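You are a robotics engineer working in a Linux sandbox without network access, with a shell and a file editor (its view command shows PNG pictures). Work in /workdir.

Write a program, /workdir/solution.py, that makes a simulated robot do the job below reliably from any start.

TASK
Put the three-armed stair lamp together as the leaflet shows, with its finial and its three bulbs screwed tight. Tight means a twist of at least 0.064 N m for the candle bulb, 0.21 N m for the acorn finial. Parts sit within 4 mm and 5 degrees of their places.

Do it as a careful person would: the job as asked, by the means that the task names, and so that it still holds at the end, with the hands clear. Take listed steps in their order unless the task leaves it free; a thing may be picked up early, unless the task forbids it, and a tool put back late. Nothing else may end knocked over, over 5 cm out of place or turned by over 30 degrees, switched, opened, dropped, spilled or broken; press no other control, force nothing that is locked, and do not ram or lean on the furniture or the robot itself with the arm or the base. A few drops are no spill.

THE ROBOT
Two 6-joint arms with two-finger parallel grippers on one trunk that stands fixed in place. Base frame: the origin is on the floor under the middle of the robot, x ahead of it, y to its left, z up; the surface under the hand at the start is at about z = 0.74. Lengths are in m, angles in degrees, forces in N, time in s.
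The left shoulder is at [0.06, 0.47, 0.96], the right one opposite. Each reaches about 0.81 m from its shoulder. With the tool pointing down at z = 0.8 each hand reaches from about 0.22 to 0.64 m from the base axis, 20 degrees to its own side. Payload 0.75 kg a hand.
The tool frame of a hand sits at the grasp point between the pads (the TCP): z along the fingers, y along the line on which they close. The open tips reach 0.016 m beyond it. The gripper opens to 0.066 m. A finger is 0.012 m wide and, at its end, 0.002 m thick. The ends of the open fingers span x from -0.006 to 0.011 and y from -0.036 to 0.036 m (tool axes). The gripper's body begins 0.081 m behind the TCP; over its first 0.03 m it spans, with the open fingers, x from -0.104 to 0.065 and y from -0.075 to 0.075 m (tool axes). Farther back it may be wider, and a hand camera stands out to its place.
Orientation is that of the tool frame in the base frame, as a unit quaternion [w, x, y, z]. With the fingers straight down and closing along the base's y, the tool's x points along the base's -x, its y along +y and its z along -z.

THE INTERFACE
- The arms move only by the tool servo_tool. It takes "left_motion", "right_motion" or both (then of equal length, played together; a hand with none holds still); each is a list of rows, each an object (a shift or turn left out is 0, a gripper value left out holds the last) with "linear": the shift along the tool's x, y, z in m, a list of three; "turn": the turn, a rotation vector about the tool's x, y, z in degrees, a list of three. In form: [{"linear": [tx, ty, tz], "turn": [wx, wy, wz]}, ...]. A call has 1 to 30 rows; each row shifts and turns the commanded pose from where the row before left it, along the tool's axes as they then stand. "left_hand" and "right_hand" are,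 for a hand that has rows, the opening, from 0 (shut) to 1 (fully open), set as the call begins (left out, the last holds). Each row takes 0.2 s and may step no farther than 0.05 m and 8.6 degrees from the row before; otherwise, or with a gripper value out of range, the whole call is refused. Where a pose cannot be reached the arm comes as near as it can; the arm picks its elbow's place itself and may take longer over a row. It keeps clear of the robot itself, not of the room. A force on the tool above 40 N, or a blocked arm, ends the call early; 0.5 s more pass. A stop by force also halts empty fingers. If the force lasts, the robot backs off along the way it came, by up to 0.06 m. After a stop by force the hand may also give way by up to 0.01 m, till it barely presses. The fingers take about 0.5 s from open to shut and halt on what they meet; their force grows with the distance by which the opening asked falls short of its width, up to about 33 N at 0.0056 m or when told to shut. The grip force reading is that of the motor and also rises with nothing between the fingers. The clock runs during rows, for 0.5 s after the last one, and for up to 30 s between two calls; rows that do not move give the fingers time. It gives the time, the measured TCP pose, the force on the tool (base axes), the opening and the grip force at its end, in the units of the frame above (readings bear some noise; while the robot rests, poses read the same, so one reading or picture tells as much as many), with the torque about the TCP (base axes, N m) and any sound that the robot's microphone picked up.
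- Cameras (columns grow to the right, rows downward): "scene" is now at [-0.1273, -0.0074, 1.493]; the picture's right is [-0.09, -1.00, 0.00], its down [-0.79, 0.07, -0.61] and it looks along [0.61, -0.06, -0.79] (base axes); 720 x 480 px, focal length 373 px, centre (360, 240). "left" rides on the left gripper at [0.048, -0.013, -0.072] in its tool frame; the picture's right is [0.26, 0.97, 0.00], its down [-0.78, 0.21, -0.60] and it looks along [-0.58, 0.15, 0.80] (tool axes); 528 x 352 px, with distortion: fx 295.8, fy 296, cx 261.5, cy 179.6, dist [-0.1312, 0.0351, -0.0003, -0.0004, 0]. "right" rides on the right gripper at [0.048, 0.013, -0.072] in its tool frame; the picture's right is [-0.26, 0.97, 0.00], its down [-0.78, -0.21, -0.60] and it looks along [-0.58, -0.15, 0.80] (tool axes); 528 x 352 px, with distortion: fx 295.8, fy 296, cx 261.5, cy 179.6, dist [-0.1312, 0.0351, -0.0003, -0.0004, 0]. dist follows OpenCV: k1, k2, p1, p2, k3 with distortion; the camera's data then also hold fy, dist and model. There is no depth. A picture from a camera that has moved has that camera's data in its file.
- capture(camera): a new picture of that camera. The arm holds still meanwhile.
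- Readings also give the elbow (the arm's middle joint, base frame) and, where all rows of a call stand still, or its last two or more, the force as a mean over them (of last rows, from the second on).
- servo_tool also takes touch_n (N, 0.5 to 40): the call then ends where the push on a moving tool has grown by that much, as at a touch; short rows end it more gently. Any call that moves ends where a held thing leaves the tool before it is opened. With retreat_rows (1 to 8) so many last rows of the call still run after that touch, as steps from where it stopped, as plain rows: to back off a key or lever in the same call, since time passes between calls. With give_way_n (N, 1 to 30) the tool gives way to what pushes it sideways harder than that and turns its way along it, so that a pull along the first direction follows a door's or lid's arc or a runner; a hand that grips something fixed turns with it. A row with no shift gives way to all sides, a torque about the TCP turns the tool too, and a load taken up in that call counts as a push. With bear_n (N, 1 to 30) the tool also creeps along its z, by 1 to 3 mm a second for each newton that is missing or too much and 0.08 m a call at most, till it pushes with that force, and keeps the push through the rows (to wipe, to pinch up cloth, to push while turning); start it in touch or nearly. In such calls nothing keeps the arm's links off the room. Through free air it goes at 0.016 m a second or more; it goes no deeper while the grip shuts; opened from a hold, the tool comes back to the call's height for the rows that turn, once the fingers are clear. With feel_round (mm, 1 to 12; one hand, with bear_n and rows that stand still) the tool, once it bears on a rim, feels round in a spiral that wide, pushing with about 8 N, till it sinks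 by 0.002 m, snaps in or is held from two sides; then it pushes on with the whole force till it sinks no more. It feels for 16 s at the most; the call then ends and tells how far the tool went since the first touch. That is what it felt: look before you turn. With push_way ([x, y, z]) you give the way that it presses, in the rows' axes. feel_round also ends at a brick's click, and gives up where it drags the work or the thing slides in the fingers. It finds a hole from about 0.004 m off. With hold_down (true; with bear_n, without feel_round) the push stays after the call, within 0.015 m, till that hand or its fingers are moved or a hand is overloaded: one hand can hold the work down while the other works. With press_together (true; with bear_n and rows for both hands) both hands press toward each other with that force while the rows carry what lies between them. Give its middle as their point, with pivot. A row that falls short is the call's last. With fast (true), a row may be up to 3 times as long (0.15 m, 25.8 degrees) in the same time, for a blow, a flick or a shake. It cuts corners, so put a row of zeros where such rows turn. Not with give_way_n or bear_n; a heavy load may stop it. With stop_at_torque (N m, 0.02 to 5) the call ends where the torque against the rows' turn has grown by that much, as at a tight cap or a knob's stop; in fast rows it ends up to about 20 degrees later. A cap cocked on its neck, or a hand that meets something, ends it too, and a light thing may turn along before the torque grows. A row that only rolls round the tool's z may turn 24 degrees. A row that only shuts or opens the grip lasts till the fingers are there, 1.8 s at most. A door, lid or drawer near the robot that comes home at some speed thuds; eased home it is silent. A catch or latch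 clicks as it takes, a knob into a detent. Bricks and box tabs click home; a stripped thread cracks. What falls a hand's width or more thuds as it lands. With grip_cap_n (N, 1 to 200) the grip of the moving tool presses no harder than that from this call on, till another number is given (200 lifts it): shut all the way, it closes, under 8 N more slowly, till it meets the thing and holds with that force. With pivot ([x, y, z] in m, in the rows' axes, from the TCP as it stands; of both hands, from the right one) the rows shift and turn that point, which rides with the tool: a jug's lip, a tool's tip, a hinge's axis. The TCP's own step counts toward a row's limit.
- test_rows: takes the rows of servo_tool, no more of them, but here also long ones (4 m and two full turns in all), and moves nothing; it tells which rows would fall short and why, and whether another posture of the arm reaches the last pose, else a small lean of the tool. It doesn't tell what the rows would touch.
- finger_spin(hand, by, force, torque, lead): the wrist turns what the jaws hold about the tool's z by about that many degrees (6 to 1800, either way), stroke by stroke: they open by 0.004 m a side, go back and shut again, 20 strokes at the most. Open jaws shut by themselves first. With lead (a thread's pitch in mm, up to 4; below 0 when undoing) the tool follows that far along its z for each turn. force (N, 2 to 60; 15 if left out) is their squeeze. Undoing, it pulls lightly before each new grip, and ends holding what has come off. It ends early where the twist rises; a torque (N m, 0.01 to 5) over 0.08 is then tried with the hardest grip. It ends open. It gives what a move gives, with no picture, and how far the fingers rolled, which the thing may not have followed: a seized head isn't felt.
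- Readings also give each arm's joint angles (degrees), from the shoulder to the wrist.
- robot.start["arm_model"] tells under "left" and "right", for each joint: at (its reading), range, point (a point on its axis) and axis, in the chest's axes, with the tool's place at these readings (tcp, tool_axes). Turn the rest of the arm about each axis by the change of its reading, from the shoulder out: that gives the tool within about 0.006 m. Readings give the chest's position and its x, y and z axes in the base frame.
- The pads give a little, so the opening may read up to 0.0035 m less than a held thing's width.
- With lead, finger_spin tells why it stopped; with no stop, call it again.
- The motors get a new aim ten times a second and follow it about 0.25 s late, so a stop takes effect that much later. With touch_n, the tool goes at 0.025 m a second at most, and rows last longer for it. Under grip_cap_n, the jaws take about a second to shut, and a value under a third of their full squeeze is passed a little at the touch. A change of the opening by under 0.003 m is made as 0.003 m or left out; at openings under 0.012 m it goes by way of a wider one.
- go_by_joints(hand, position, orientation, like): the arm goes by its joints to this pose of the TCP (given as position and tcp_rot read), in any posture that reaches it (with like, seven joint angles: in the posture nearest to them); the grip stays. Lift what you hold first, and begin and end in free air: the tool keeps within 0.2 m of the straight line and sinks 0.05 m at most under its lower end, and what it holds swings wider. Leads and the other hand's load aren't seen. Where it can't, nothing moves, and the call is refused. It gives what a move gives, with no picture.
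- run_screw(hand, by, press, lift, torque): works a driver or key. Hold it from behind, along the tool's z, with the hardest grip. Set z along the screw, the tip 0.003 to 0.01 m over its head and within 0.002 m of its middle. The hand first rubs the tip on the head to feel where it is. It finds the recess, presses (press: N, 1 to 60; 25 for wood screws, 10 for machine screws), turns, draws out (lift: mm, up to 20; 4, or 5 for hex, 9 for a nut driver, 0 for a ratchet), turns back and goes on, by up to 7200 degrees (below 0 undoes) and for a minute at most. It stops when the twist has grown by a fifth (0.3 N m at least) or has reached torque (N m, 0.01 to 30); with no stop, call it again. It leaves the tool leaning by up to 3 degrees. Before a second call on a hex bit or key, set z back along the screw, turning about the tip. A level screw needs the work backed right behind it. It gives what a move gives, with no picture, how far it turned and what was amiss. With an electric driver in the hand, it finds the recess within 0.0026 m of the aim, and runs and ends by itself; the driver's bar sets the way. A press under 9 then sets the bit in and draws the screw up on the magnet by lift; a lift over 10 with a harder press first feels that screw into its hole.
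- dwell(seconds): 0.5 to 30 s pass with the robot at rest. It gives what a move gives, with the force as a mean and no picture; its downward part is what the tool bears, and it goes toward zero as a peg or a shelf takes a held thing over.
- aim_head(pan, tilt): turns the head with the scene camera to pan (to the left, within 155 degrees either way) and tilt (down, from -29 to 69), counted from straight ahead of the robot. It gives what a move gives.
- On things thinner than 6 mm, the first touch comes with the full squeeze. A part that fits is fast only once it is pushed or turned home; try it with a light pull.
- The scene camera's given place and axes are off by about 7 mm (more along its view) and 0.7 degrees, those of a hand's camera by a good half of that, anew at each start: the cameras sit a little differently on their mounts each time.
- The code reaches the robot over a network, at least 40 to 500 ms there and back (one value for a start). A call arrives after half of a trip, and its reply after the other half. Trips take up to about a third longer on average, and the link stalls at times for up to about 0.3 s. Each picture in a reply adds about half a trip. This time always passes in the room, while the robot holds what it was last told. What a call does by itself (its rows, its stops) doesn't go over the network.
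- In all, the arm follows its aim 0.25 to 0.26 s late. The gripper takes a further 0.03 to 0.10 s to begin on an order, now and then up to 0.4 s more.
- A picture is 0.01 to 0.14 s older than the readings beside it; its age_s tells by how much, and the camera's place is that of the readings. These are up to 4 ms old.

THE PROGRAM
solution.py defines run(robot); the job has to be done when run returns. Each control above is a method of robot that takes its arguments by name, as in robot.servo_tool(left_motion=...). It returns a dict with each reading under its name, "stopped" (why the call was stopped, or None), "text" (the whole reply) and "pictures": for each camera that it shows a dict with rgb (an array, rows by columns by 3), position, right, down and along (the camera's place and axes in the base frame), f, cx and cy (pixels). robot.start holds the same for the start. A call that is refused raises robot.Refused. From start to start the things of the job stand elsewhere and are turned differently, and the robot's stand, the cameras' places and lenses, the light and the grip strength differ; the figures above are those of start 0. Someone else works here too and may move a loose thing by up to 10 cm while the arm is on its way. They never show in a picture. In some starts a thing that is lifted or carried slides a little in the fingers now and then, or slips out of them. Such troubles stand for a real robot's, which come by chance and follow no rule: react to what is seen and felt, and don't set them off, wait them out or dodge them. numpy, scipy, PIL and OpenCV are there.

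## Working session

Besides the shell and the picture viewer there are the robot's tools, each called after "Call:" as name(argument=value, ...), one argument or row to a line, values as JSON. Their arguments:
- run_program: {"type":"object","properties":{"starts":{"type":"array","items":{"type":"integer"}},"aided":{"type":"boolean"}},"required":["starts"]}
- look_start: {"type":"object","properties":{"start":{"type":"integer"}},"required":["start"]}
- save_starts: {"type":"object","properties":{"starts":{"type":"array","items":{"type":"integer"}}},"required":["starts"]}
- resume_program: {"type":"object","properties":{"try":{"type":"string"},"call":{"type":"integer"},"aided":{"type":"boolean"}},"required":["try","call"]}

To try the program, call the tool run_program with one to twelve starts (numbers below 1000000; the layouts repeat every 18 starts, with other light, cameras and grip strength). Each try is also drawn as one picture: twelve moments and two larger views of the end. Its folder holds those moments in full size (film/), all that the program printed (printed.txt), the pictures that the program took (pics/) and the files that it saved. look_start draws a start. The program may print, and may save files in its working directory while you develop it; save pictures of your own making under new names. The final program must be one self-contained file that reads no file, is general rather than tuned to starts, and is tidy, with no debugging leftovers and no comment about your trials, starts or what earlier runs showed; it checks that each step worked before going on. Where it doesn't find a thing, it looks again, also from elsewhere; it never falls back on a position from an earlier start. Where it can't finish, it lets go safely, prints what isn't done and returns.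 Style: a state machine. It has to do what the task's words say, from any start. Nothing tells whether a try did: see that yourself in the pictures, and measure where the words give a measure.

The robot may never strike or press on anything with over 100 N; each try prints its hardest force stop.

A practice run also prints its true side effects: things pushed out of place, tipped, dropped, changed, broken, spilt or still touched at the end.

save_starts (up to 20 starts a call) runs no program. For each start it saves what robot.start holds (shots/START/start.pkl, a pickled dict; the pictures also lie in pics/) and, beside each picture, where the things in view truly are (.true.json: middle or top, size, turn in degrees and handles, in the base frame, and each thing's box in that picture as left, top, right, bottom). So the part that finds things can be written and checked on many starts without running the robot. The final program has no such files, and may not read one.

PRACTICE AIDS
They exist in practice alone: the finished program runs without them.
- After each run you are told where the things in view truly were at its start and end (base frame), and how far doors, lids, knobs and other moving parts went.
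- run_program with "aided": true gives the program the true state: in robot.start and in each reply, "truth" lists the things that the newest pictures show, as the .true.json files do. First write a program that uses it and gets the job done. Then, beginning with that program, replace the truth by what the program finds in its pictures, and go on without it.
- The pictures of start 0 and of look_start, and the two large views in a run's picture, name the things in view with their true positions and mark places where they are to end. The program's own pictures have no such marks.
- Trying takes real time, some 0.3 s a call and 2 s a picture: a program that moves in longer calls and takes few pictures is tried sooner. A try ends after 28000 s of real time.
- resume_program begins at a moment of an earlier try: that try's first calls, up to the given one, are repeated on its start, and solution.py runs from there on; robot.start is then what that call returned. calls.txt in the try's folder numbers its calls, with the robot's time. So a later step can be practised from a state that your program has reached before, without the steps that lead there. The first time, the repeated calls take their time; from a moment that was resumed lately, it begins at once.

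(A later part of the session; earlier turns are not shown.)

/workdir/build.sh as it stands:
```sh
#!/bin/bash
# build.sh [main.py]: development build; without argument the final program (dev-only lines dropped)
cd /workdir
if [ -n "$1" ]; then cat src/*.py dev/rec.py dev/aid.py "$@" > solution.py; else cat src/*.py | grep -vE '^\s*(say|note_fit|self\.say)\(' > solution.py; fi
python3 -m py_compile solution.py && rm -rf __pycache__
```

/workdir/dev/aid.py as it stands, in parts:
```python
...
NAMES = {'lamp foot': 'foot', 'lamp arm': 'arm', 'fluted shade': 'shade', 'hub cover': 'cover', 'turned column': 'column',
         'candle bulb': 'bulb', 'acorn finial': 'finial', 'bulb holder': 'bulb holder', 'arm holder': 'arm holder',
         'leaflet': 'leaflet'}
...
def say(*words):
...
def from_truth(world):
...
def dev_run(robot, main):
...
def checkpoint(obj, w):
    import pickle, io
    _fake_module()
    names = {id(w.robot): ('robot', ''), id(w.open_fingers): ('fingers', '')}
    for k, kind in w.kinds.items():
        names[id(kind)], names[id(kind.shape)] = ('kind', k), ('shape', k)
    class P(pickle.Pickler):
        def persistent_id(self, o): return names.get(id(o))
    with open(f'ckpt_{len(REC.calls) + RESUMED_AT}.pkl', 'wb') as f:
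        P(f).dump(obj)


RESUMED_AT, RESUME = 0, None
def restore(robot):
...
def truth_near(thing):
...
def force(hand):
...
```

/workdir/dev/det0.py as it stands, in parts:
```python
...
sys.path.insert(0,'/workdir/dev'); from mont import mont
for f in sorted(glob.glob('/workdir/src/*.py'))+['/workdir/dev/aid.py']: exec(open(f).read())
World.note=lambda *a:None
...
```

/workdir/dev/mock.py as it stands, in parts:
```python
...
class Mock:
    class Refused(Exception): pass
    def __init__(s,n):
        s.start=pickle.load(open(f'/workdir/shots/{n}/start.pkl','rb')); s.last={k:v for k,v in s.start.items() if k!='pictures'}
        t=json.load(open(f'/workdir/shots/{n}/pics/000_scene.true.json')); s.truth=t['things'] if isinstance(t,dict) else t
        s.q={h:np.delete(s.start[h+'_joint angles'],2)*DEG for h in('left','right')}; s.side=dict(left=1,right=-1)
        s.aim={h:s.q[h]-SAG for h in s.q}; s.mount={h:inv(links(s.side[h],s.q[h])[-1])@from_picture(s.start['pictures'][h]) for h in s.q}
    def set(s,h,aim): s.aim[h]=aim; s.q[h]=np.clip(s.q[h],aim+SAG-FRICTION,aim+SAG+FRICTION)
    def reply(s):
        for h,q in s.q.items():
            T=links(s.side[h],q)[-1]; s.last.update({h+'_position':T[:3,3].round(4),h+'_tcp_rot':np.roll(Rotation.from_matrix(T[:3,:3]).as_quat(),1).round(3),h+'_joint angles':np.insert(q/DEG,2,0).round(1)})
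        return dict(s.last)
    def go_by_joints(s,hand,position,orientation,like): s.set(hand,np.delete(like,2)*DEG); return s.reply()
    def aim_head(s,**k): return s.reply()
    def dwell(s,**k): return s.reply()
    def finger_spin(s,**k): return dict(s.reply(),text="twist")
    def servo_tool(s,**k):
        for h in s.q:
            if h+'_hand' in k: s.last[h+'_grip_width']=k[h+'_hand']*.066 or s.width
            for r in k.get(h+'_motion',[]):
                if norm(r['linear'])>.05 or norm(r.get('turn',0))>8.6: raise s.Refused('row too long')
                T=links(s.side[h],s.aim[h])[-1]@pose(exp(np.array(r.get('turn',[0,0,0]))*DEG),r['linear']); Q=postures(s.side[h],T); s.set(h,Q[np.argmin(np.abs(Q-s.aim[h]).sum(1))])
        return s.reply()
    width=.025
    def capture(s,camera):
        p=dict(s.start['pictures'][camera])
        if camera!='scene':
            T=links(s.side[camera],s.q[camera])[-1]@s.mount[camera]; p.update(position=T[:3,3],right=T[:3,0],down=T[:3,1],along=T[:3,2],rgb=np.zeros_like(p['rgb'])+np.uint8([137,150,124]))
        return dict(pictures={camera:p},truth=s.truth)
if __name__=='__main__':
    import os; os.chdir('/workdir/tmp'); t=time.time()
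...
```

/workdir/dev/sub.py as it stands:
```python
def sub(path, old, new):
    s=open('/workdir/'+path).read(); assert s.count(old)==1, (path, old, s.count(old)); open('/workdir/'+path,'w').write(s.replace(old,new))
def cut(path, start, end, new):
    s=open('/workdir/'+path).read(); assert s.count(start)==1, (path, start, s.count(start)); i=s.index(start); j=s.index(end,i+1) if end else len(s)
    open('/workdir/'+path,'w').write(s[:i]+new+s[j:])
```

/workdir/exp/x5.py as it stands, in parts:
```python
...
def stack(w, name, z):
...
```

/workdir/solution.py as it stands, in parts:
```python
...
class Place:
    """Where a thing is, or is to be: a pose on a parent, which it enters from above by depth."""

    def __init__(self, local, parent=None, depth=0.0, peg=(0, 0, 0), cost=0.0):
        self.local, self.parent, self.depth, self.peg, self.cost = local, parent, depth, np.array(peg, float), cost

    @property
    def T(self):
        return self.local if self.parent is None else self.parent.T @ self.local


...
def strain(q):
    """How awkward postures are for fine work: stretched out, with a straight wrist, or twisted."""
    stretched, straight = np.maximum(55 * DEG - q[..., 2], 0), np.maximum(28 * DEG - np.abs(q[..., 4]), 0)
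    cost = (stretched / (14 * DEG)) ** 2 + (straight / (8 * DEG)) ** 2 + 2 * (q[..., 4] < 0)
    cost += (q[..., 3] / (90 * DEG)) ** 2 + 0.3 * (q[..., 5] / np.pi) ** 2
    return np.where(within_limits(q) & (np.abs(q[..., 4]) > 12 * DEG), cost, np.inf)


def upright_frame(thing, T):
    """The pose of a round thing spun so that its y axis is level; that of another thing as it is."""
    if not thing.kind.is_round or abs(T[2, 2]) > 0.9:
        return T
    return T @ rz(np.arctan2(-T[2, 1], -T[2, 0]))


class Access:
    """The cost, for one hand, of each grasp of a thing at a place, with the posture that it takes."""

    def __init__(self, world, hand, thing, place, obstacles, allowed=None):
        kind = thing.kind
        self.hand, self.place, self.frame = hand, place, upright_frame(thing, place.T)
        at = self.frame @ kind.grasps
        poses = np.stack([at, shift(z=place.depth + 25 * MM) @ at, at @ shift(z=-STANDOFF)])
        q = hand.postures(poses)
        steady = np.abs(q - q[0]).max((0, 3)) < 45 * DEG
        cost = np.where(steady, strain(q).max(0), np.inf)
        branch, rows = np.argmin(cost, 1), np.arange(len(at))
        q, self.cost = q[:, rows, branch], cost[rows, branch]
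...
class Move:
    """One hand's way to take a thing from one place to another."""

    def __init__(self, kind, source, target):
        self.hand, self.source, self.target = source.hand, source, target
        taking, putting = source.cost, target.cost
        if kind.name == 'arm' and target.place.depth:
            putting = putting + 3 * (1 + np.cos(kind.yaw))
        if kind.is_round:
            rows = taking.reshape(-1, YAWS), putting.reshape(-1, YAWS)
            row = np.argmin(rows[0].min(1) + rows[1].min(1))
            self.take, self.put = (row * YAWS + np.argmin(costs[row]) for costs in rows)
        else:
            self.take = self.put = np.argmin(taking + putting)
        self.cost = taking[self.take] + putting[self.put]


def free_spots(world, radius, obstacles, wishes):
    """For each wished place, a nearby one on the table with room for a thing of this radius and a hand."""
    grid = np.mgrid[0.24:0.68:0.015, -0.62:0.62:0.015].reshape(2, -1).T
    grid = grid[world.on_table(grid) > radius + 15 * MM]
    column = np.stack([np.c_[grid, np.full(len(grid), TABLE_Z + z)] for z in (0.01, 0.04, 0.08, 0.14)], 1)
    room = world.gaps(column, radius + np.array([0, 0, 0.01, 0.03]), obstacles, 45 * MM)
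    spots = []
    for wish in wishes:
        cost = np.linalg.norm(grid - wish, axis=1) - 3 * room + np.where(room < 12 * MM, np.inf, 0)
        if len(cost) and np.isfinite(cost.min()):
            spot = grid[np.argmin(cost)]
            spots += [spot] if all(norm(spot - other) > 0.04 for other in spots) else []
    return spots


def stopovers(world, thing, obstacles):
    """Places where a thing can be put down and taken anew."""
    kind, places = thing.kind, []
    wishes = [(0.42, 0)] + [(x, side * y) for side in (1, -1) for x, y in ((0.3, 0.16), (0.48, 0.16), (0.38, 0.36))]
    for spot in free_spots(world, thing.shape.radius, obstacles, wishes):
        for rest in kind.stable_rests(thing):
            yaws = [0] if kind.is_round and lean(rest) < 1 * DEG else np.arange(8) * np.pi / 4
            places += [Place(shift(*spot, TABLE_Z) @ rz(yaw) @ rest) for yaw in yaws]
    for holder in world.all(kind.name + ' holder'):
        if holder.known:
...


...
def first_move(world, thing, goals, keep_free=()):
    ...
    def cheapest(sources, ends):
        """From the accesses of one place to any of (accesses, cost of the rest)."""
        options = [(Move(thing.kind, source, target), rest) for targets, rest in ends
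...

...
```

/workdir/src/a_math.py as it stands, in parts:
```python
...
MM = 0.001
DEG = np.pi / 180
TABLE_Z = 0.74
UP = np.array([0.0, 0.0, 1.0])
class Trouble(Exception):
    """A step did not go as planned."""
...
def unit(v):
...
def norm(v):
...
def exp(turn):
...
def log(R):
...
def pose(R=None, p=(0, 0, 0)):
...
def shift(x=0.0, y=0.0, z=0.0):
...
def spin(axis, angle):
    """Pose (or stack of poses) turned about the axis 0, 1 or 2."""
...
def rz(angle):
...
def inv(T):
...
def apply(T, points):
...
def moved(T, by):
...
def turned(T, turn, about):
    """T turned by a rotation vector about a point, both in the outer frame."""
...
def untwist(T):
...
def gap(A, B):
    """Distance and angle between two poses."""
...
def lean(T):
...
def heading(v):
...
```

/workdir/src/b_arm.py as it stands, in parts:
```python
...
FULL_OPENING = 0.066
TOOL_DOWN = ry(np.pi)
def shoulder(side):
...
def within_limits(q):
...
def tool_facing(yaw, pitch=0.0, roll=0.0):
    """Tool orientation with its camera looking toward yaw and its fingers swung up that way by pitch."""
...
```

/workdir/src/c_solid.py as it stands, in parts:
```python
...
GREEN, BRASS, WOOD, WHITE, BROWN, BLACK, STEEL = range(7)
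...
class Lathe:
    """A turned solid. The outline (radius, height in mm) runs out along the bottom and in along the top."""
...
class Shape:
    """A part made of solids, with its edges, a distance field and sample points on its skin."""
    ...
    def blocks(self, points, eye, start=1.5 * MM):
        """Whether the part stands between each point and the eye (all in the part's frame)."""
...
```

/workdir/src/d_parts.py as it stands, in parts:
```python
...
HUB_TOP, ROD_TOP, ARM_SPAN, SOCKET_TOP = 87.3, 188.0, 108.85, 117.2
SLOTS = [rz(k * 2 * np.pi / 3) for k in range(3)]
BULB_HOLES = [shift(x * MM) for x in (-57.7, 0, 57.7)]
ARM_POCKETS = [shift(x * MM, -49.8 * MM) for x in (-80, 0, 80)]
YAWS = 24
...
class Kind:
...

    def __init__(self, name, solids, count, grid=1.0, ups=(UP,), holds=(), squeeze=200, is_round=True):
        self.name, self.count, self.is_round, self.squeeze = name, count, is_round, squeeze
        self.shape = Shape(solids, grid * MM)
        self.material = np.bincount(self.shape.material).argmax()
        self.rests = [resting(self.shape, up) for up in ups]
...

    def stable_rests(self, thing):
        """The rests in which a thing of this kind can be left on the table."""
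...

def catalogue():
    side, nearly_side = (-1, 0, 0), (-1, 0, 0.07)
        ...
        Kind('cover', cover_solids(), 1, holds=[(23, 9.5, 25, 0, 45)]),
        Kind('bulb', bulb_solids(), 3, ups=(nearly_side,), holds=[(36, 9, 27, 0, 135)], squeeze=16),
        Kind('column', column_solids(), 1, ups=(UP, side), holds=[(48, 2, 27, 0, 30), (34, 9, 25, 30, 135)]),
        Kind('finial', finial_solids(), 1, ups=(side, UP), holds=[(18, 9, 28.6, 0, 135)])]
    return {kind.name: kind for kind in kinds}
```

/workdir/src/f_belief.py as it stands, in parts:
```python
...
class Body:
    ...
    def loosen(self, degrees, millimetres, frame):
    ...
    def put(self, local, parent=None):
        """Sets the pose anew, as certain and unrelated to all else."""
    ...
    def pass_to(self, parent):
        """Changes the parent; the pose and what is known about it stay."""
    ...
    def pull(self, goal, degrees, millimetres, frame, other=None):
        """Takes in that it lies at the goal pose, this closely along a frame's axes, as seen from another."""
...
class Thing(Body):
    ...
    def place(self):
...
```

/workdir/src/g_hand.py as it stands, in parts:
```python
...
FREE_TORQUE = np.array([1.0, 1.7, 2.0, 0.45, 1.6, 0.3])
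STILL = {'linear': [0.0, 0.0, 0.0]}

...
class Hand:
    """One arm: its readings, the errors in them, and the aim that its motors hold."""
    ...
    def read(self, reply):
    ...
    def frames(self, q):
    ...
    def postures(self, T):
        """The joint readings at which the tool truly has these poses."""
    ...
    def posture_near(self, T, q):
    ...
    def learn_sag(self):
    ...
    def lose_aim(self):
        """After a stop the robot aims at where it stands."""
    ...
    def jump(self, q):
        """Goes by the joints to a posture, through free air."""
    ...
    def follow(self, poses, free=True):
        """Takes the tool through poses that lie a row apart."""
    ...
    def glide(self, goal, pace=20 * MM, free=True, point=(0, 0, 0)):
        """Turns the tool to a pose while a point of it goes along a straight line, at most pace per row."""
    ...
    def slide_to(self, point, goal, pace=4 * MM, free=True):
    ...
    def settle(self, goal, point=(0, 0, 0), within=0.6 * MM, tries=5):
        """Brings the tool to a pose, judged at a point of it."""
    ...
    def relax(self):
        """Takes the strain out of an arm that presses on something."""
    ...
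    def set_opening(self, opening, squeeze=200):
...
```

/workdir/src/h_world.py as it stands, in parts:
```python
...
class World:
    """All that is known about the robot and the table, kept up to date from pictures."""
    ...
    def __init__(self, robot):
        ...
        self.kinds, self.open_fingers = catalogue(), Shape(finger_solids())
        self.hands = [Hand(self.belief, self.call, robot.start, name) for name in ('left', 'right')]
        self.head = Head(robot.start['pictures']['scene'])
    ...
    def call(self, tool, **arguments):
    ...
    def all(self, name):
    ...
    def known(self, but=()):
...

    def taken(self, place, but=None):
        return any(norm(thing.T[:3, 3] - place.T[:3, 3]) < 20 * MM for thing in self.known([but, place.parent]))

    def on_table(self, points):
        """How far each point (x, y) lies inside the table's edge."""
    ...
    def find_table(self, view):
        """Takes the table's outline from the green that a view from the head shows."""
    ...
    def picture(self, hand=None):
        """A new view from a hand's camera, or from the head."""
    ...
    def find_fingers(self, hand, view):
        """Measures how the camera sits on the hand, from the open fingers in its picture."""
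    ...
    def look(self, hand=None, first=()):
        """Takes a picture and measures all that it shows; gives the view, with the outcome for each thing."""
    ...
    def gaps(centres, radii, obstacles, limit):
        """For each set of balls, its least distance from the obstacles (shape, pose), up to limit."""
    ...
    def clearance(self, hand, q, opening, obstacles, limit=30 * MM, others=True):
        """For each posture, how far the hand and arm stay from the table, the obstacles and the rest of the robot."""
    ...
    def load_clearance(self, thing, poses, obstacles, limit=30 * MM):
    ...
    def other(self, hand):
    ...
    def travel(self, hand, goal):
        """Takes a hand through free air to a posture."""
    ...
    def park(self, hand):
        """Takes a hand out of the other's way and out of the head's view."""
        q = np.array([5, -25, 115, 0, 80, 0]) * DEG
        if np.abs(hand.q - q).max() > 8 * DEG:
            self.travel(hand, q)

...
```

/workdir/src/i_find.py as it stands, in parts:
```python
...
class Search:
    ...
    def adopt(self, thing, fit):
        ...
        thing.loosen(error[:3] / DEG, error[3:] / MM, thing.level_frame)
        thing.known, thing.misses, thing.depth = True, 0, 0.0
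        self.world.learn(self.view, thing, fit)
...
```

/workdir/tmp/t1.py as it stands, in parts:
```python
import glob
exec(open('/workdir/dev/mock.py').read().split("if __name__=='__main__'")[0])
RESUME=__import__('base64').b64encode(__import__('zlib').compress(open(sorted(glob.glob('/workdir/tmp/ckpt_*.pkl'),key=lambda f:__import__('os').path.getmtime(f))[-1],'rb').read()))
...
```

View /workdir/tmp/a.png

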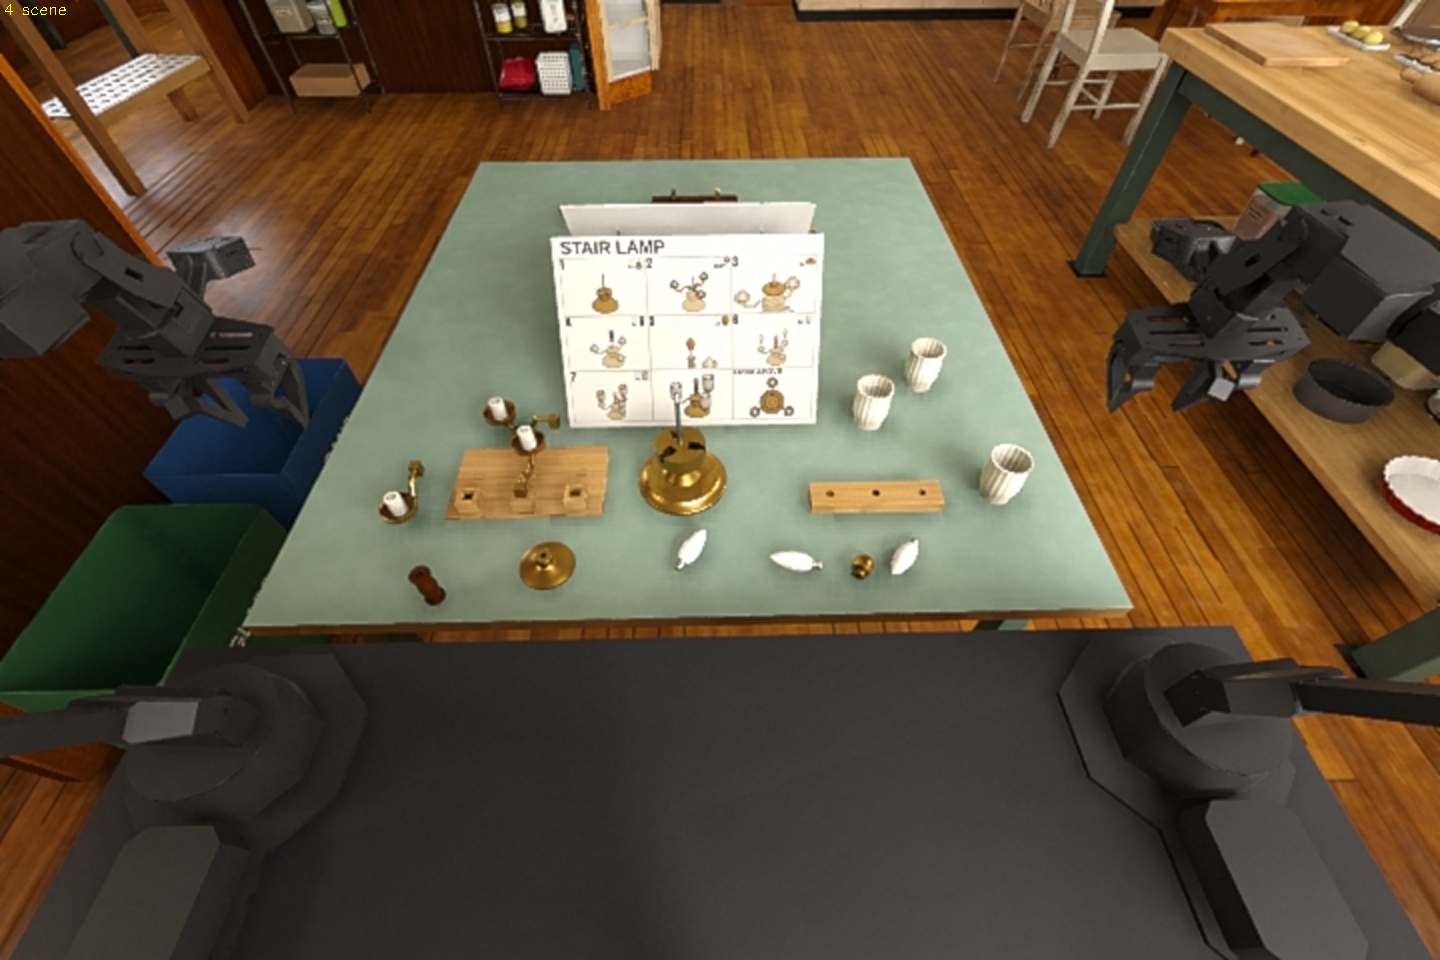

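```bash
cd /workdir && cat > src/j_plan.py <<'E'


# ---------------------------------------------------------------- choosing grasps and places

STANDOFF = 50 * MM
BLOCK_CORNER = np.array([-96, 7.8, -50.7]) * MM
CORNER_FIRST = np.array([-10, -10, 0]) * DEG


class Place:
    """Where a thing is, or is to be: a pose on a parent, which it enters from above by depth.

    The fit is close over the last stretch, named gate; peg is the point of the thing that must find the way in.
    """

    def __init__(self, local, parent=None, depth=0.0, gate=None, peg=(0, 0, 0), cost=0.0):
        self.local, self.parent, self.depth, self.peg, self.cost = local, parent, depth, np.array(peg, float), cost
        self.gate = depth if gate is None else gate
        self.clear_height = max(depth, 15 * MM) + 25 * MM

    @property
    def T(self):
        return self.local if self.parent is None else self.parent.T @ self.local


def holder_places(holder):
    if holder.kind.name == 'bulb holder':
        return [Place(T @ shift(z=6.5 * MM), holder, 13.5 * MM) for T in BULB_HOLES]
    return [Place(T @ shift(0, 88.15 * MM, 73.5 * MM) @ rz(np.pi / 2), holder, 11.3 * MM, peg=BLOCK_CORNER)
            for T in ARM_POCKETS]


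def lamp_places(name, parent):
    """The places in the lamp for a kind of part, on the foot or on an arm."""
    if name == 'arm':
        return [Place(T @ shift(ARM_SPAN * MM, 0, SOCKET_TOP * MM), parent, 20.8 * MM, peg=BLOCK_CORNER) for T in SLOTS]
    if name == 'bulb':
        return [Place(shift(z=-14 * MM), parent, 14 * MM)]
    if name == 'shade':
        return [Place(shift(z=-29 * MM), parent, 89 * MM, 7.7 * MM)]
    height = HUB_TOP + {'cover': 0, 'column': 28, 'finial': 88}[name]
    return [Place(shift(z=height * MM), parent, (ROD_TOP - height) * MM)]


def opening_for(width):
    return np.minimum(FULL_OPENING, width + 22 * MM)


def strain(q):
    """How awkward postures are for fine work: stretched out, with a straight wrist, or twisted."""
    stretched, straight = np.maximum(55 * DEG - q[..., 2], 0), np.maximum(28 * DEG - np.abs(q[..., 4]), 0)
    cost = (stretched / (14 * DEG)) ** 2 + (straight / (8 * DEG)) ** 2 + 2 * (q[..., 4] < 0)
    cost += (q[..., 3] / (90 * DEG)) ** 2 + 0.3 * (q[..., 5] / np.pi) ** 2
    return np.where(within_limits(q) & (np.abs(q[..., 4]) > 12 * DEG), cost, np.inf)


def upright_frame(thing, T):
    """The pose of a round thing spun so that its y axis is level; that of another thing as it is."""
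    if not thing.kind.is_round or abs(T[2, 2]) > 0.9:
        return T
    return T @ rz(np.arctan2(-T[2, 1], -T[2, 0]))


class Access:
    """The cost, for one hand, of each grasp of a thing at a place, with the posture that it takes.

    The grasps are the tool's poses in the thing's frame: those of its kind unless others are given, with their width.
    """

    def __init__(self, world, hand, thing, place, obstacles, grasps=None, width=None):
        if grasps is None:
            grasps, width = thing.kind.grasps, thing.kind.width
        self.hand, self.place, self.frame = hand, place, upright_frame(thing, place.T)
        self.tools, width = self.frame @ grasps, np.broadcast_to(width, len(grasps))
        stages = [(self.tools, opening_for(width)), (shift(z=place.clear_height) @ self.tools, width),
                  (self.tools @ shift(z=-STANDOFF), opening_for(width))]
        if place.peg.any():
            tipped = turned(self.frame, self.frame[:3, :3] @ (CORNER_FIRST * (1, 1.5, 0)), apply(self.frame, place.peg))
            stages.append((moved(tipped, place.depth * UP) @ grasps, width))
        q = hand.postures(np.stack([poses for poses, _ in stages]))
        cost = np.where(np.abs(q - q[0]).max((0, 3)) < 45 * DEG, strain(q).max(0), np.inf)
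        branch, rows = np.argmin(cost, 1), np.arange(len(grasps))
        q, self.cost = q[:, rows, branch], cost[rows, branch]
        self.q = q[0]
        slant = np.arccos(np.clip(-self.tools[:, 2, 2], -1, 1))
        self.cost += np.where(slant < 80 * DEG, (slant / (55 * DEG)) ** 2, np.inf)
        if place.peg.any():
            self.cost += 3 * (1 - grasps[:, 1, 1] * -1)
        for stage, (_, openings) in enumerate(stages):
            for opening in np.unique(openings):
                live = np.flatnonzero(np.isfinite(self.cost) & (openings == opening))
                if not len(live):
                    continue
                room = world.clearance(hand, q[stage, live], opening, obstacles, 12 * MM, others=False)
                self.cost[live] += np.where(room > 1 * MM, ((12 * MM - room) / (8 * MM)) ** 2, np.inf)
                if stage == 0:
                    room = world.clearance(hand, q[0, live], opening, [(thing.shape, self.frame)], others=False)
                    self.cost[live[room < 0.5 * MM]] = np.inf
        self.best = int(np.argmin(self.cost))
        self.open = np.isfinite(self.cost[self.best])


class Move:
    """One hand's way to take a thing from one place to another."""

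    def __init__(self, kind, source, target):
        self.hand, self.source, self.target = source.hand, source, target
        putting = np.repeat(target.cost.reshape(-1, YAWS).min(1), YAWS) if kind.is_round else target.cost
        self.grasp = int(np.argmin(source.cost + putting))
        self.cost = source.cost[self.grasp] + putting[self.grasp]


def free_spots(world, radius, obstacles, wishes):
    """For each wished place, a nearby one on the table with room for a thing of this radius and a hand."""
    grid = np.mgrid[0.24:0.68:0.015, -0.62:0.62:0.015].reshape(2, -1).T
    grid = grid[world.on_table(grid) > radius + 20 * MM]
    column = np.stack([np.c_[grid, np.full(len(grid), TABLE_Z + z)] for z in (0.01, 0.04, 0.08, 0.14)], 1)
    room = world.gaps(column, radius + np.array([0, 0, 0.01, 0.03]), obstacles, 45 * MM)
    spots = []
    for wish in wishes:
        cost = np.linalg.norm(grid - wish, axis=1) - 3 * room + np.where(room < 12 * MM, np.inf, 0)
        if len(cost) and np.isfinite(cost.min()):
            spot = grid[np.argmin(cost)]
            spots += [spot] if all(norm(spot - other) > 0.04 for other in spots) else []
    return spots


def stopovers(world, thing, obstacles):
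    """Places where a thing can be put down and taken anew."""
    kind, places = thing.kind, []
    wishes = [(0.3, 0), (0.45, 0)] + [(x, side * y) for side in (1, -1)
                                      for x, y in ((0.3, 0.2), (0.48, 0.16), (0.32, 0.38), (0.5, 0.4))]
    for spot in free_spots(world, thing.shape.radius, obstacles, wishes):
        for rest in kind.stable_rests():
            lying = lean(rest) > 1 * DEG
            places += [Place(shift(*spot, TABLE_Z) @ rz(yaw) @ rest, cost=2.0 * lying)
                       for yaw in (np.arange(8) * np.pi / 4 if lying else [0])]
    for holder in world.all(kind.name + ' holder'):
        if holder.known:
            places += [place for place in holder_places(holder) if not world.taken(place, but=thing)]
    return places


def first_move(world, thing, goals, keep_free=()):
    """The cost of the cheapest chain of moves that brings a thing to one of the goals, and its first move."""
    regrasp = 7.0
    obstacles = world.obstacles(but=[thing])

    def accesses(place):
        return [Access(world, hand, thing, place, obstacles) for hand in world.hands]

    def cheapest(sources, ends):
        """From the accesses of one place to any of (accesses, cost of the rest)."""
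        options = [(Move(thing.kind, source, target), rest) for targets, rest in ends
                   for source, target in zip(sources, targets) if source.open and target.open]
        return min(((move.cost + rest, move) for move, rest in options), key=lambda o: o[0], default=(np.inf, None))

    here = accesses(thing.place)
    if not any(access.open for access in here):
        return np.inf, None
    ends = [(accesses(goal), goal.cost) for goal in goals]
    cost, move = cheapest(here, ends)
    if cost > regrasp + 1 + min(goal.cost for goal in goals):
        stops = [accesses(place) for place in stopovers(world, thing, obstacles + list(keep_free))]
        reach = ends
        for _ in range(2):
            reach = [(stop, regrasp + stop[0].place.cost + cheapest(stop, reach)[0]) for stop in stops]
            reach = ends + sorted((end for end in reach if np.isfinite(end[1])), key=lambda end: end[1])[:40]
            cost, move = cheapest(here, reach)
            if cost < 2 * regrasp + 2:
                break
    return cost, move


# ---------------------------------------------------------------- choosing where the lamp stands

FOOT_RADIUS, LAMP_RADIUS = 70 * MM, 136 * MM


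class Site:
    """The best spot for the foot: one where every screwed part can be reached from straight above."""

    def __init__(self, world):
        foot = world.all('foot')[0]
        here, upright = foot.T[:2, 3], rz(heading(foot.T[:3, 0]))
        spots = np.vstack([here, np.mgrid[0.32:0.56:0.01, -0.24:0.245:0.01].reshape(2, -1).T])
        way = np.linalg.norm(spots - here, axis=1)
        cost = 8 * way + 4 * (way > 0) + np.where(world.on_table(spots) > FOOT_RADIUS + 10 * MM, 0, np.inf)
        sockets = [apply(upright @ T, (ARM_SPAN * MM, 0, 0.18)) for T in SLOTS]
        for point in sockets + [0.235 * UP]:
            tools = np.tile(TOOL_DOWN, (len(spots), 1, 1))
            tools[:, :3, 3] = np.c_[spots, np.full(len(spots), TABLE_Z)] + point
            elbows = np.nan_to_num([hand.postures(tools)[:, 0, 2] for hand in world.hands])
            cost += np.where(elbows.max(0) > 30 * DEG, (np.maximum(55 * DEG - elbows.max(0), 0) / (14 * DEG)) ** 2, 99)
        for hand in world.hands:
            farthest = np.max([np.linalg.norm(spots + s[:2] - shoulder(hand.side)[:2], axis=1) for s in sockets], 0)
            cost += 25 * np.clip(farthest - 0.64, 0, 0.12)
        track = here + np.linspace(0, 1, 12)[:, None, None] * (spots - here)
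        blocking = {}
        for thing in world.known(but=[foot]):
            outline = apply(thing.T, thing.shape.skin[:150])[:, :2]
            apart = np.linalg.norm(track[..., None, :] - outline, axis=3).min(2)
            passing = (apart[1:].min(0) < np.minimum(FOOT_RADIUS + 12 * MM, apart[0] - 1 * MM)) & (way > 0)
            if len(thing.kind.grasps):
                blocking[thing] = passing | (apart[-1] < LAMP_RADIUS + (35 if thing.kind.name == 'shade' else 15) * MM)
                cost += 2.5 * blocking[thing]
            else:
                room = apart[-1] - (LAMP_RADIUS if thing.kind.name == 'leaflet' else FOOT_RADIUS + 10 * MM)
                cost += 99 * (passing | (room < 0)) + 30 * np.maximum(0.09 - room, 0)
        best = np.argmin(cost)
        self.cost, self.reached = cost[best], best == 0
        self.place = Place(shift(*spots[best], TABLE_Z) @ upright)
        self.in_the_way = [thing for thing, blocks in blocking.items() if blocks[best]]
        self.keep_free = [(world.lamp_room, self.place.T)] + [(foot.shape, shift(*spot, TABLE_Z))
                                                               for spot in track[:, best]]
E
cat > src/k_carry.py <<'E'


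# ---------------------------------------------------------------- handling one thing

class Grasp:
    """One hand's hold on one thing, from the approach to the release."""

    def __init__(self, world, thing, source, row):
        self.world, self.thing, self.kind, self.hand = world, thing, thing.kind, source.hand
        self.source, self.q = source.place, source.q[row]
        self.relation = inv(thing.T) @ source.tools[row]
        self.width, self.point = thing.kind.width[row], thing.kind.height[row] * UP
        say('take', self.kind.name, world.things.index(thing), self.hand.name, 'pitch', self.kind.pitch[row] / DEG, 'yaw', self.kind.yaw[row] / DEG, 'cost', source.cost[row], self.q / DEG)

    def tool(self, back=0.0):
        return self.thing.T @ self.relation @ shift(z=-back)

    def see(self, *more):
        return self.world.look(self.hand, [*more, self.thing]).outcome.get(self.thing)

    def approach(self):
        world, hand = self.world, self.hand
        world.park(world.other(hand))
        hand.set_opening(opening_for(self.width))
        world.travel(hand, hand.posture_near(self.tool(STANDOFF), self.q))
        for back, pace in ((26 * MM, 20 * MM), (0, 6 * MM)):
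            if not self.see():
                self.thing.checked = False
                raise Trouble(f'the {self.kind.name} is not where it was')
            hand.glide(self.tool(back), pace)
        hand.settle(self.tool(), within=1 * MM, tries=3)
        say('settled', untwist(inv(self.tool()) @ hand.T) / ([DEG] * 3 + [MM] * 3))

    def close(self):
        hand, thing = self.hand, self.thing
        thing.pass_to(hand)
        hand.set_opening(0, self.kind.squeeze)
        say('grip', hand.opening / MM, self.width / MM)
        if not -5.5 * MM < hand.opening - self.width < 2 * MM:
            thing.pass_to(self.source.parent)
            thing.checked = False
            raise Trouble(f'the fingers did not close on the {self.kind.name} as they should')
        hand.load, thing.grip, thing.seat, thing.tight = thing, self.point, None, False
        point = apply(thing.T, self.point)
        frame = pose(hand.T[:3, :3], point)
        thing.loosen((2, 0.7, 2), (0.3, 2, 0.3), frame)
        centred = moved(thing.T, -apply(inv(hand.T), point)[1] * hand.T[:3, 1])
        thing.pull(centred, 1e3, (1e3, 0.2, 1e3), frame, hand)

    def watch(self, pivot, *more):
        """Measures the thing in the hand, where it may have turned by about this many degrees."""
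        frame = pose(self.hand.T[:3, :3], apply(self.thing.T, self.point))
        self.thing.loosen(pivot * np.array([0.3, 1, 0.3]), 0.1 * pivot, frame)
        if not any(self.see(*more) for _ in range(2)):
            raise Trouble(f'the {self.kind.name} does not show in the fingers as it should')

    def lift(self):
        self.hand.glide(moved(self.hand.T, self.source.clear_height * UP), 8 * MM, free=False)
        self.hand.learn_sag()
        self.watch(1)
        say('in hand', untwist(self.relation @ self.thing.local) / ([DEG] * 3 + [MM] * 3), 'sag', self.hand.sag / DEG)

    def drag(self, place):
        """Slides the thing over the table to a place; the growing lag of the arm supplies the force."""
        hand, thing = self.hand, self.thing
        sag, height = hand.sag, hand.T[2, 3]
        for _ in range(16):
            way = (place.T[:3, 3] - thing.T[:3, 3]) * (1, 1, 0)
            say('drag', way / MM, heading(thing.T[:3, 0]) / DEG, force(hand))
            if norm(way) < 6 * MM:
                break
            goal = moved(hand.T, unit(way) * min(norm(way), 35 * MM) + (height + 1 * MM - hand.T[2, 3]) * UP)
            hand.glide(goal, 5 * MM, free=False)
            hand.learn_sag()
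            thing.loosen(2, 1, shift(*hand.T[:3, 3]))
            self.see()
        hand.sag = sag

    def release(self, place):
        hand, thing = self.hand, self.thing
        hand.relax()
        thing.pass_to(place.parent)
        hand.load = thing.grip = None
        hand.set_opening(opening_for(self.width))
        thing.loosen(1.5, 1.5, thing.level_frame)
        hand.glide(hand.T @ shift(z=-STANDOFF), 10 * MM)
        thing.checked = bool(self.see())
        say('released', thing.checked, (inv(place.T) @ thing.T)[:3, 3] / MM, lean(inv(place.T) @ thing.T) / DEG, truth_near(thing))


class Setting:
    """Brings a held thing to the best of some places and sets it in. Heights count from where it is to end."""

    def __init__(self, grasp, places):
        self.grasp, self.world, self.hand, self.thing = grasp, grasp.world, grasp.hand, grasp.thing
        held = inv(self.thing.local)[None]
        if self.thing.kind.is_round:
            held = rz(np.arange(YAWS) * 2 * np.pi / YAWS + np.pi / 2 - heading(held[0, :3, 1])) @ held
        obstacles = self.world.obstacles(but=[self.thing])
        options = [Access(self.world, self.hand, self.thing, place, obstacles, held, grasp.width) for place in places]
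        access = min(options, key=lambda a: a.cost[a.best] + a.place.cost, default=None)
        if access is None or not access.open:
            raise Trouble(f'the {self.thing.kind.name} cannot be set down as it is held')
        self.place, self.q, self.tilt = access.place, access.q[access.best], np.zeros(3)
        self.spin = (inv(self.place.T) @ access.tools[access.best] @ self.thing.local)[:3, :3]
        say('put', self.thing.kind.name, 'on', self.place.parent and self.place.parent.kind.name, self.place.T[:3, 3] / MM, 'cost', access.cost[access.best], self.q / DEG)

    @property
    def peg(self):
        return apply(self.thing.local, self.place.peg)

    def spot(self, height, aside=(0, 0)):
        return apply(self.place.T, self.place.peg + (*aside, 0)) + height * UP

    def tool(self, height, aside=(0, 0)):
        R = self.place.T[:3, :3] @ exp(self.tilt) @ self.spin
        return pose(R, self.spot(height, aside)) @ shift(*-self.place.peg) @ inv(self.thing.local)

    @property
    def off(self):
        """How far the peg lies beside its way in."""
        d = apply(self.thing.T, self.place.peg) - self.spot(0)
        return (self.place.T[:3, :3].T @ (d - d[2] * UP))[:2]

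    @property
    def height(self):
        return (apply(self.thing.T, self.place.peg) - self.spot(0))[2]

    def watch(self, pivot):
        self.grasp.watch(pivot, *filter(None, [self.place.parent]))
        self.say('seen')

    def arrive(self):
        self.world.travel(self.hand, self.hand.posture_near(self.tool(self.place.clear_height), self.q))
        self.watch(1)
        if self.place.parent and self.place.parent.misses:
            raise Trouble(f'the {self.place.parent.kind.name} is not where it was')

    def hover(self, height, aside=(0, 0), within=0.8 * MM):
        """Comes down in short steps, each of which also mends the sideways error."""
        hand = self.hand
        q = hand.posture_near(self.tool(height - 6 * MM, aside), hand.q)
        if not within_limits(q) or self.world.clearance(hand, q[None], hand.opening,
                                                        self.world.obstacles(but=[self.thing]))[0] < 0:
            raise Trouble(f'no room to set the {self.thing.kind.name} in as it is held')
        if self.place.depth > height + 10 * MM:
            hand.settle(self.tool(self.place.depth + 8 * MM), self.peg, 2 * MM, 3)
            hand.slide_to(self.peg, self.spot(height + 10 * MM), 8 * MM)
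        hand.settle(self.tool(height + 10 * MM, aside), self.peg, 3 * MM, 3)
        self.watch(0.5)
        hand.settle(self.tool(height + 8 * MM, aside), self.peg, 4 * MM, 2)
        for _ in range(7):
            if self.height < height + 1 * MM and norm(self.off - aside) < within:
                break
            hand.slide_to(self.peg, self.spot(max(height, self.height - 3 * MM), aside))
        self.say('hover')

    def press(self, height, aside=(0, 0)):
        self.hand.slide_to(self.peg, self.spot(height, aside), 2.5 * MM, False)
        self.say('pressed')

    def wiggle(self, start, end, radius, rock=0.0, bias=0.0):
        """Circles while it presses from one height to another, and rocks by so many degrees."""
        poses = []
        for k in range(1, 25):
            size, angle = min(1, k / 3, (24 - k) / 6), k * np.pi / 4
            self.tilt = DEG * np.array([0.4 * size * rock * np.cos(0.75 * angle),
                                        size * rock * np.sin(0.75 * angle) - bias * min(1, k / 3), 0])
            aside = size * radius * np.array([np.cos(angle), np.sin(angle)])
            poses.append(self.tool(start + (end - start) * min(1, k / 18), aside))
        self.hand.follow(poses, False)
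        self.say('wiggled')

    def straighten(self):
        """Rights a block whose corner is in the pocket, pressing it into that corner."""
        now = log((inv(self.place.T) @ self.thing.T)[:3, :3])[:2] / DEG
        keys = np.array([(-5, -2.5, 2.5, *now), (-7, -2, 2, -4, max(now[1], -5)), (-10, 0, 0, 0, -2.5)])
        poses = []
        for row in np.vstack([np.linspace(keys[0], keys[1], 7)[1:], np.linspace(keys[1], keys[2], 5)[1:]]):
            self.tilt = np.r_[row[3:], 0] * DEG
            poses.append(self.tool(self.place.depth + row[0] * MM, row[1:3] * MM))
        self.hand.follow(poses, False)

    def enter_corner_first(self):
        """A square block finds its pocket tilted: one corner dips in and is drawn into the pocket's corner."""
        depth, inside = self.place.depth, np.array([3.2, -3.2]) * MM
        self.tilt = CORNER_FIRST
        self.hover(depth + 3 * MM, inside, 1.5 * MM)
        self.press(depth - 5 * MM, inside)
        self.press(depth - 5.5 * MM, -0.7 * inside)
        self.watch(3)
        if self.height > depth - 0.7 * MM or norm(self.off) > 3.5 * MM:
            return False
        self.straighten()
        self.watch(3)
        return self.height < depth - 3 * MM and norm(self.off) < 3.5 * MM

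    def enter_straight(self):
        gate = self.place.gate
        self.hover(gate + 2 * MM)
        self.press(gate - 5 * MM)
        self.watch(2)
        if self.height > gate - 3 * MM:
            self.wiggle(self.height - 2 * MM, self.height - 3 * MM, 2 * MM)
            self.watch(2)
        return self.height < gate - 3 * MM

    def enter(self):
        if self.place.depth == 0:
            self.hover(5 * MM, within=3 * MM)
            return
        for _ in range(4):
            if self.enter_corner_first() if self.place.peg.any() else self.enter_straight():
                return
            self.hand.glide(moved(self.hand.T, 15 * MM * UP), 5 * MM, free=False)
            self.hand.learn_sag()
            self.watch(2)
        raise Trouble(f'the {self.thing.kind.name} does not find its way in')

    def lower(self):
        """Presses on lightly until the thing is down or goes no farther."""
        stuck = 0
        for _ in range(20):
            before = self.height
            if self.place.peg.any():
                if before < 1.5 * MM:
                    break
                self.wiggle(before - 1 * MM, max(before - 12 * MM, -3 * MM), 1.2 * MM, 2.5, 1.5)
                self.watch(3)
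            else:
                step = 7 if before < 16 * MM or before > self.place.gate - 18 * MM else 14
                goal = max(before - step * MM, -3 * MM)
                self.press(goal)
                if self.height < 1 * MM:
                    break
                if self.height > max(goal + 3 * MM, 2.5 * MM) and self.place.depth:
                    self.wiggle(self.height - 1 * MM, self.height - 4 * MM, (2 + 0.5 * stuck) * MM)
                    self.watch(1)
            stuck = stuck + 1 if self.height > before - 1 * MM else 0
            if stuck >= (1 if self.height < 2.5 * MM or self.thing.kind.torque else 3):
                break
        self.watch(1)
E
python3 - <<'P'
exec(open('/workdir/dev/sub.py').read())
sub('src/j_plan.py',"self.cost += 3 * (1 - grasps[:, 1, 1] * -1)","self.cost += 3 * (1 + grasps[:, 1, 1])")
cut('src/d_parts.py',"    def stable_rests","def catalogue","""    def stable_rests(self):
        \"\"\"The rests in which a thing of this kind can be left on the table.\"\"\"
        return {'arm': self.rests[1:3], 'shade': self.rests[:1], 'column': self.rests[:1]}.get(self.name, self.rests)


""")
sub('src/d_parts.py',"squeeze=200, is_round=True):","squeeze=200, is_round=True,\n                 torque=0.0, lead=0.0):")
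sub('src/d_parts.py',"        self.shape = Shape(solids, grid * MM)\n","        self.torque, self.lead = torque, lead\n        self.shape = Shape(solids, grid * MM)\n")
sub('src/d_parts.py',"holds=[(36, 9, 27, 0, 135)], squeeze=16),","holds=[(36, 9, 27, 0, 135)], squeeze=16,\n             torque=0.085, lead=2.8),")
sub('src/d_parts.py',"holds=[(18, 9, 28.6, 0, 135)])]","holds=[(18, 9, 28.6, 0, 135)], torque=0.27, lead=1.25)]")
sub('src/h_world.py',"        self.hands = [Hand(","        self.lamp_room = Shape([Lathe([(0, 0), (160, 0), (160, 150), (0, 150)], BRASS)], 8 * MM)\n        self.hands = [Hand(")
s=open('/workdir/dev/aid.py').read()
s=s.replace("id(w.open_fingers): ('fingers', '')}","id(w.open_fingers): ('fingers', '')}")
s+='''

def _setting_say(self, what):
    say(' ', what, np.r_[self.off, self.height] / MM, 'virtual', (self.place.T[:3, :3].T @ (apply(self.hand.frames(self.hand.rest)[-1], self.peg) - self.spot(0))) / MM,
        'tilt', log(self.spin.T @ (inv(self.place.T) @ self.thing.T)[:3, :3]) / DEG, 'F', force(self.hand), 'e', round(self.hand.effort, 1))


Setting.say = _setting_say
'''
open('/workdir/dev/aid.py','w').write(s)
P
python3 - <<'P'
import glob
for f in sorted(glob.glob('/workdir/src/[a-d]_*.py')): exec(open(f).read())
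print(tool_facing(np.pi,0.0).round(2))
P
```

```text
[[ 1. -0. -0.  0.]
 [-0. -1.  0.  0.]
 [-0.  0. -1.  0.]
 [ 0.  0.  0.  1.]]
```

```bash
cd /workdir && cat > src/l_job.py <<'E'


# ---------------------------------------------------------------- the job

class Assembly:
    """The job as a state machine: each state is a method that gives the next state, or None at the end."""

    STEPS = ('arm', 'cover', 'column', 'finial', 'bulb', 'shade')
    MOST_SETBACKS = 25

    def __init__(self, robot):
        self.world = World(robot)
        self.foot = self.world.all('foot')[0]
        self.thing = self.goals = self.move = self.grasp = self.setting = None
        self.keep_free, self.setbacks = [], 0

    def run(self, state):
        while state:
            try:
                say('STATE', state.__name__)
                state = state()
            except Trouble as trouble:
                say('TROUBLE', trouble)
                print(f'Setback: {trouble}.')
                self.setbacks += 1
                state = self.recover if self.setbacks < self.MOST_SETBACKS else None

    # -- what is done

    def in_lamp(self, thing):
        return thing.known and thing.seat is not None and thing.seat.parent.kind.name in ('foot', 'arm')

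    def is_set(self, thing):
        """Whether a part sits in the lamp well enough for the next step."""
        if not self.in_lamp(thing):
            return False
        off = inv(thing.seat.T) @ thing.T
        if thing.kind.torque and not thing.tight:
            return off[2, 3] < thing.seat.depth + 2 * MM and lean(off) < 20 * DEG
        slack = 11 * MM if thing.kind.name == 'arm' else 3.5 * MM
        return off[2, 3] < slack and norm(off[:2, 3]) < 4.5 * MM and lean(off) < 6 * DEG

    def free_places(self, thing):
        name = thing.kind.name
        parents = self.world.all('arm') if name in ('bulb', 'shade') else [self.foot]
        others = [other for other in self.world.all(name) if other is not thing and self.in_lamp(other)]
        places = [place for parent in parents for place in lamp_places(name, parent)
                  if all(gap(place.T, other.T)[0] > 40 * MM for other in others)]
        apart = [norm(place.T[:2, 3] - thing.T[:2, 3]) for place in places]
        for place, distance in zip(places, apart):
            place.cost = 15 * (max(apart) - distance) * (name != 'arm')
        return places

    # -- states

    def get_ready(self):
        """Parks the arms and looks over the table."""
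        for hand in self.world.hands:
            hand.jump(PARKED)
        self.world.call('aim_head', pan=0, tilt=50)
        self.survey()
        return self.calibrate

    def calibrate(self):
        """Lets each hand's camera see its own fingers and the table, which shows how the arm's readings err."""
        world = self.world
        for hand in world.hands:
            for x, y, yaw, pitch in ((0.3, 0.3, -0.5, 0), (0.36, 0.16, -0.9, 0.2)):
                world.travel(hand, hand.postures(shift(x, y * hand.side, 1.0) @ tool_facing(yaw * hand.side, pitch))[0])
                world.find_fingers(hand, world.picture(hand))
                world.look(hand)
            world.park(hand)
        return self.choose_job

    def survey(self):
        return self.choose_job

    def choose_job(self):
        world = self.world
        if not all(thing.known for thing in world.things if len(thing.kind.grasps)):
            return self.survey
        self.keep_free = []
        if not any(self.in_lamp(thing) for thing in world.things):
            site = Site(world)
            say('site', site.place.T[:2, 3] / MM, 'cost', site.cost, site.reached, [t.kind.name for t in site.in_the_way])
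            self.keep_free = site.keep_free
            if site.in_the_way:
                return self.pick(site.in_the_way, self.stopovers)
            if not site.reached:
                return self.pick([self.foot], lambda foot: [site.place])
        for name in self.STEPS:
            for self.thing in world.all(name):
                if self.is_set(self.thing) and self.thing.kind.torque and not self.thing.tight:
                    return self.screw if self.thing.checked else self.inspect
            loose = [thing for thing in world.all(name) if not self.is_set(thing)]
            if loose:
                return self.pick(loose, self.free_places)
        return None

    def stopovers(self, thing):
        return stopovers(self.world, thing, self.world.obstacles(but=[thing]) + self.keep_free)

    def pick(self, things, goals_of):
        """Chooses the easiest of these things and the first move toward its goals."""
        for self.thing in things:
            if not self.thing.checked:
                return self.inspect
        plans = [(*first_move(self.world, thing, goals_of(thing), self.keep_free), thing) for thing in things]
        cost, self.move, self.thing = min(plans, key=lambda plan: plan[0])
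        if not np.isfinite(cost):
            raise Trouble(f'no way to move the {self.thing.kind.name}')
        return self.take

    def inspect(self):
        self.thing.checked = True
        return self.choose_job

    def take(self):
        self.grasp = Grasp(self.world, self.thing, self.move.source, self.move.grasp)
        self.grasp.approach()
        self.grasp.close()
        if self.thing is self.foot:
            return self.slide_foot
        self.grasp.lift()
        return self.set_down

    def slide_foot(self):
        foot = self.foot
        self.grasp.drag(self.move.target.place)
        self.grasp.release(self.move.target.place)
        level = shift(*foot.T[:2, 3], TABLE_Z) @ rz(heading(foot.T[:3, 0]))
        foot.pull(level, (0.1, 0.1, 1e3), (1e3, 1e3, 0.1), shift(*foot.T[:3, 3]))
        return self.choose_job

    def set_down(self):
        self.setting = Setting(self.grasp, [self.move.target.place])
        self.setting.arrive()
        self.setting.enter()
        self.setting.lower()
        return self.let_go

    def let_go(self):
        place = self.setting.place
        self.grasp.release(place)
        self.thing.seat = place if place.parent else None
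        return self.choose_job

    def screw(self):
        world, thing, kind = self.world, self.thing, self.thing.kind
        options = [Access(world, hand, thing, Place(thing.seat.local, thing.parent), world.obstacles(but=[thing])) for hand in world.hands]
        for access in options:
            access.cost += np.where(kind.pitch == 0, (access.q[:, 5] / (60 * DEG)) ** 2, np.inf)
        access = min(options, key=lambda a: np.nanmin(a.cost))
        if not np.isfinite(np.nanmin(access.cost)):
            raise Trouble(f'no hand reaches the {kind.name} from above')
        grasp, hand = Grasp(world, thing, access, np.nanargmin(access.cost)), access.hand
        spin = grasp.relation[:3, :3]
        grasp.tool = lambda back=0.0: pose(access.tools[np.nanargmin(access.cost)][:3, :3], apply(thing.T, grasp.point) + (9 * MM + back) * UP)
        grasp.approach()
        for _ in range(4):
            r = world.call('finger_spin', hand=hand.name, by=720, force=30 if kind.name == 'finial' else 15, torque=kind.torque, lead=kind.lead)
            say('spin', [l for l in r['text'].split('\n') if not l.startswith(('left_', 'right_', 'chest', 'head'))], hand.q / DEG, hand.T[:3, 3] / MM)
            hand.lose_aim()
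            thing.loosen(2, (1, 1, 4), thing.level_frame)
            world.look(hand, [thing])
            say('now', (inv(thing.seat.T) @ thing.T)[:3, 3] / MM, lean(thing.T) / DEG, truth_near(thing), truth_near(self.foot))
            if 'twist' in r['text']:
                break
        thing.tight = True
        hand.set_opening(0.05)
        hand.glide(hand.T @ shift(z=-60 * MM), 10 * MM)
        return self.choose_job

    def recover(self):
        return None


def run(robot):
    job = Assembly(robot)
    job.run(job.get_ready)
E
cat > exp/aided.py <<'E'


def _survey(self):
    if not self.foot.known:
        from_truth(self.world)
        leaf = self.world.all('leaflet')[0]
        if not leaf.known:
            leaf.put(shift(0.57, max(0.03, self.foot.T[1, 3]), TABLE_Z)); leaf.known = True
            leaf.loosen((.1, .1, 2), (15, 30, .1), leaf.level_frame)
        self.world.find_table(self.world.look())
    return self.choose_job


Assembly.survey = _survey
E
cat > exp/main.py <<'E'


_choose = Assembly.choose_job


def choose_job(self):
    checkpoint(self, self.world)
    return _choose(self)


Assembly.choose_job = choose_job


def main(robot):
    job = restore(robot) if RESUME else Assembly(robot)
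    job.run(job.choose_job if RESUME else job.get_ready)


def run(robot):
    dev_run(robot, main)
E
python3 - <<'P'
exec(open('/workdir/dev/sub.py').read())
sub('src/h_world.py',"""        q = np.array([5, -25, 115, 0, 80, 0]) * DEG
        if np.abs(hand.q - q).max() > 8 * DEG:
            self.travel(hand, q)""","""        if np.abs(hand.q - PARKED).max() > 8 * DEG:
            self.travel(hand, PARKED)""")
sub('src/g_hand.py',"STILL = {","PARKED = np.array([5, -25, 115, 0, 80, 0]) * DEG\nSTILL = {")
cut('src/h_world.py',"    def taken(self","    def on_table","")
sub('src/j_plan.py',"""            places += [place for place in holder_places(holder) if not world.taken(place, but=thing)]""",
"""            rest = [(shape, T) for shape, T in obstacles if shape is not holder.shape]
            places += [place for place in holder_places(holder)
                       if world.load_clearance(thing, place.T[None], rest)[0] > 3 * MM]""")
sub('src/i_find.py',"thing.known, thing.misses, thing.depth = True, 0, 0.0","thing.known, thing.misses, thing.seat = True, 0, None")
s=open('/workdir/dev/mock.py').read()
s=s.replace("    width=.025\n","    width=.025\n").replace("k[h+'_hand']*.066 or s.width","k[h+'_hand']*.066 or (s.last[h+'_grip_width']-.023 if s.last[h+'_grip_width']<.0659 else .057)")
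s=s.replace("if __name__=='__main__':","Grasp.see=lambda s,*m:True\nif __name__=='__main__':")
open('/workdir/dev/mock.py','w').write(s)
P
./build.sh exp/aided.py exp/main.py && for n in 12 0; do timeout 500 python3 dev/mock.py $n | grep -E "^[0-9]+ (take|put|TROU|site|Trace)|Error|File|^[0-9.]+$" | cut -c1-150; done
```

```text
21 site [320.  80.] cost 11.2 False ['bulb']
21 TROUBLE no way to move the bulb
6.472269773483276
21 site [330.  30.] cost 11.06 False ['bulb', 'bulb']
21 take bulb 12 right pitch 52.5 yaw 0.0 cost 1.03 [ 58.41  57.35  61.36 -11.38  92.95 -18.27]
29 put bulb on bulb holder [ 440.08 -308.34  746.5 ] cost 1.23 [ 37.25  56.27  67.67 -29.57 100.42 148.9 ]
31 TROUBLE the bulb holder is not where it was
11.123198509216309
```

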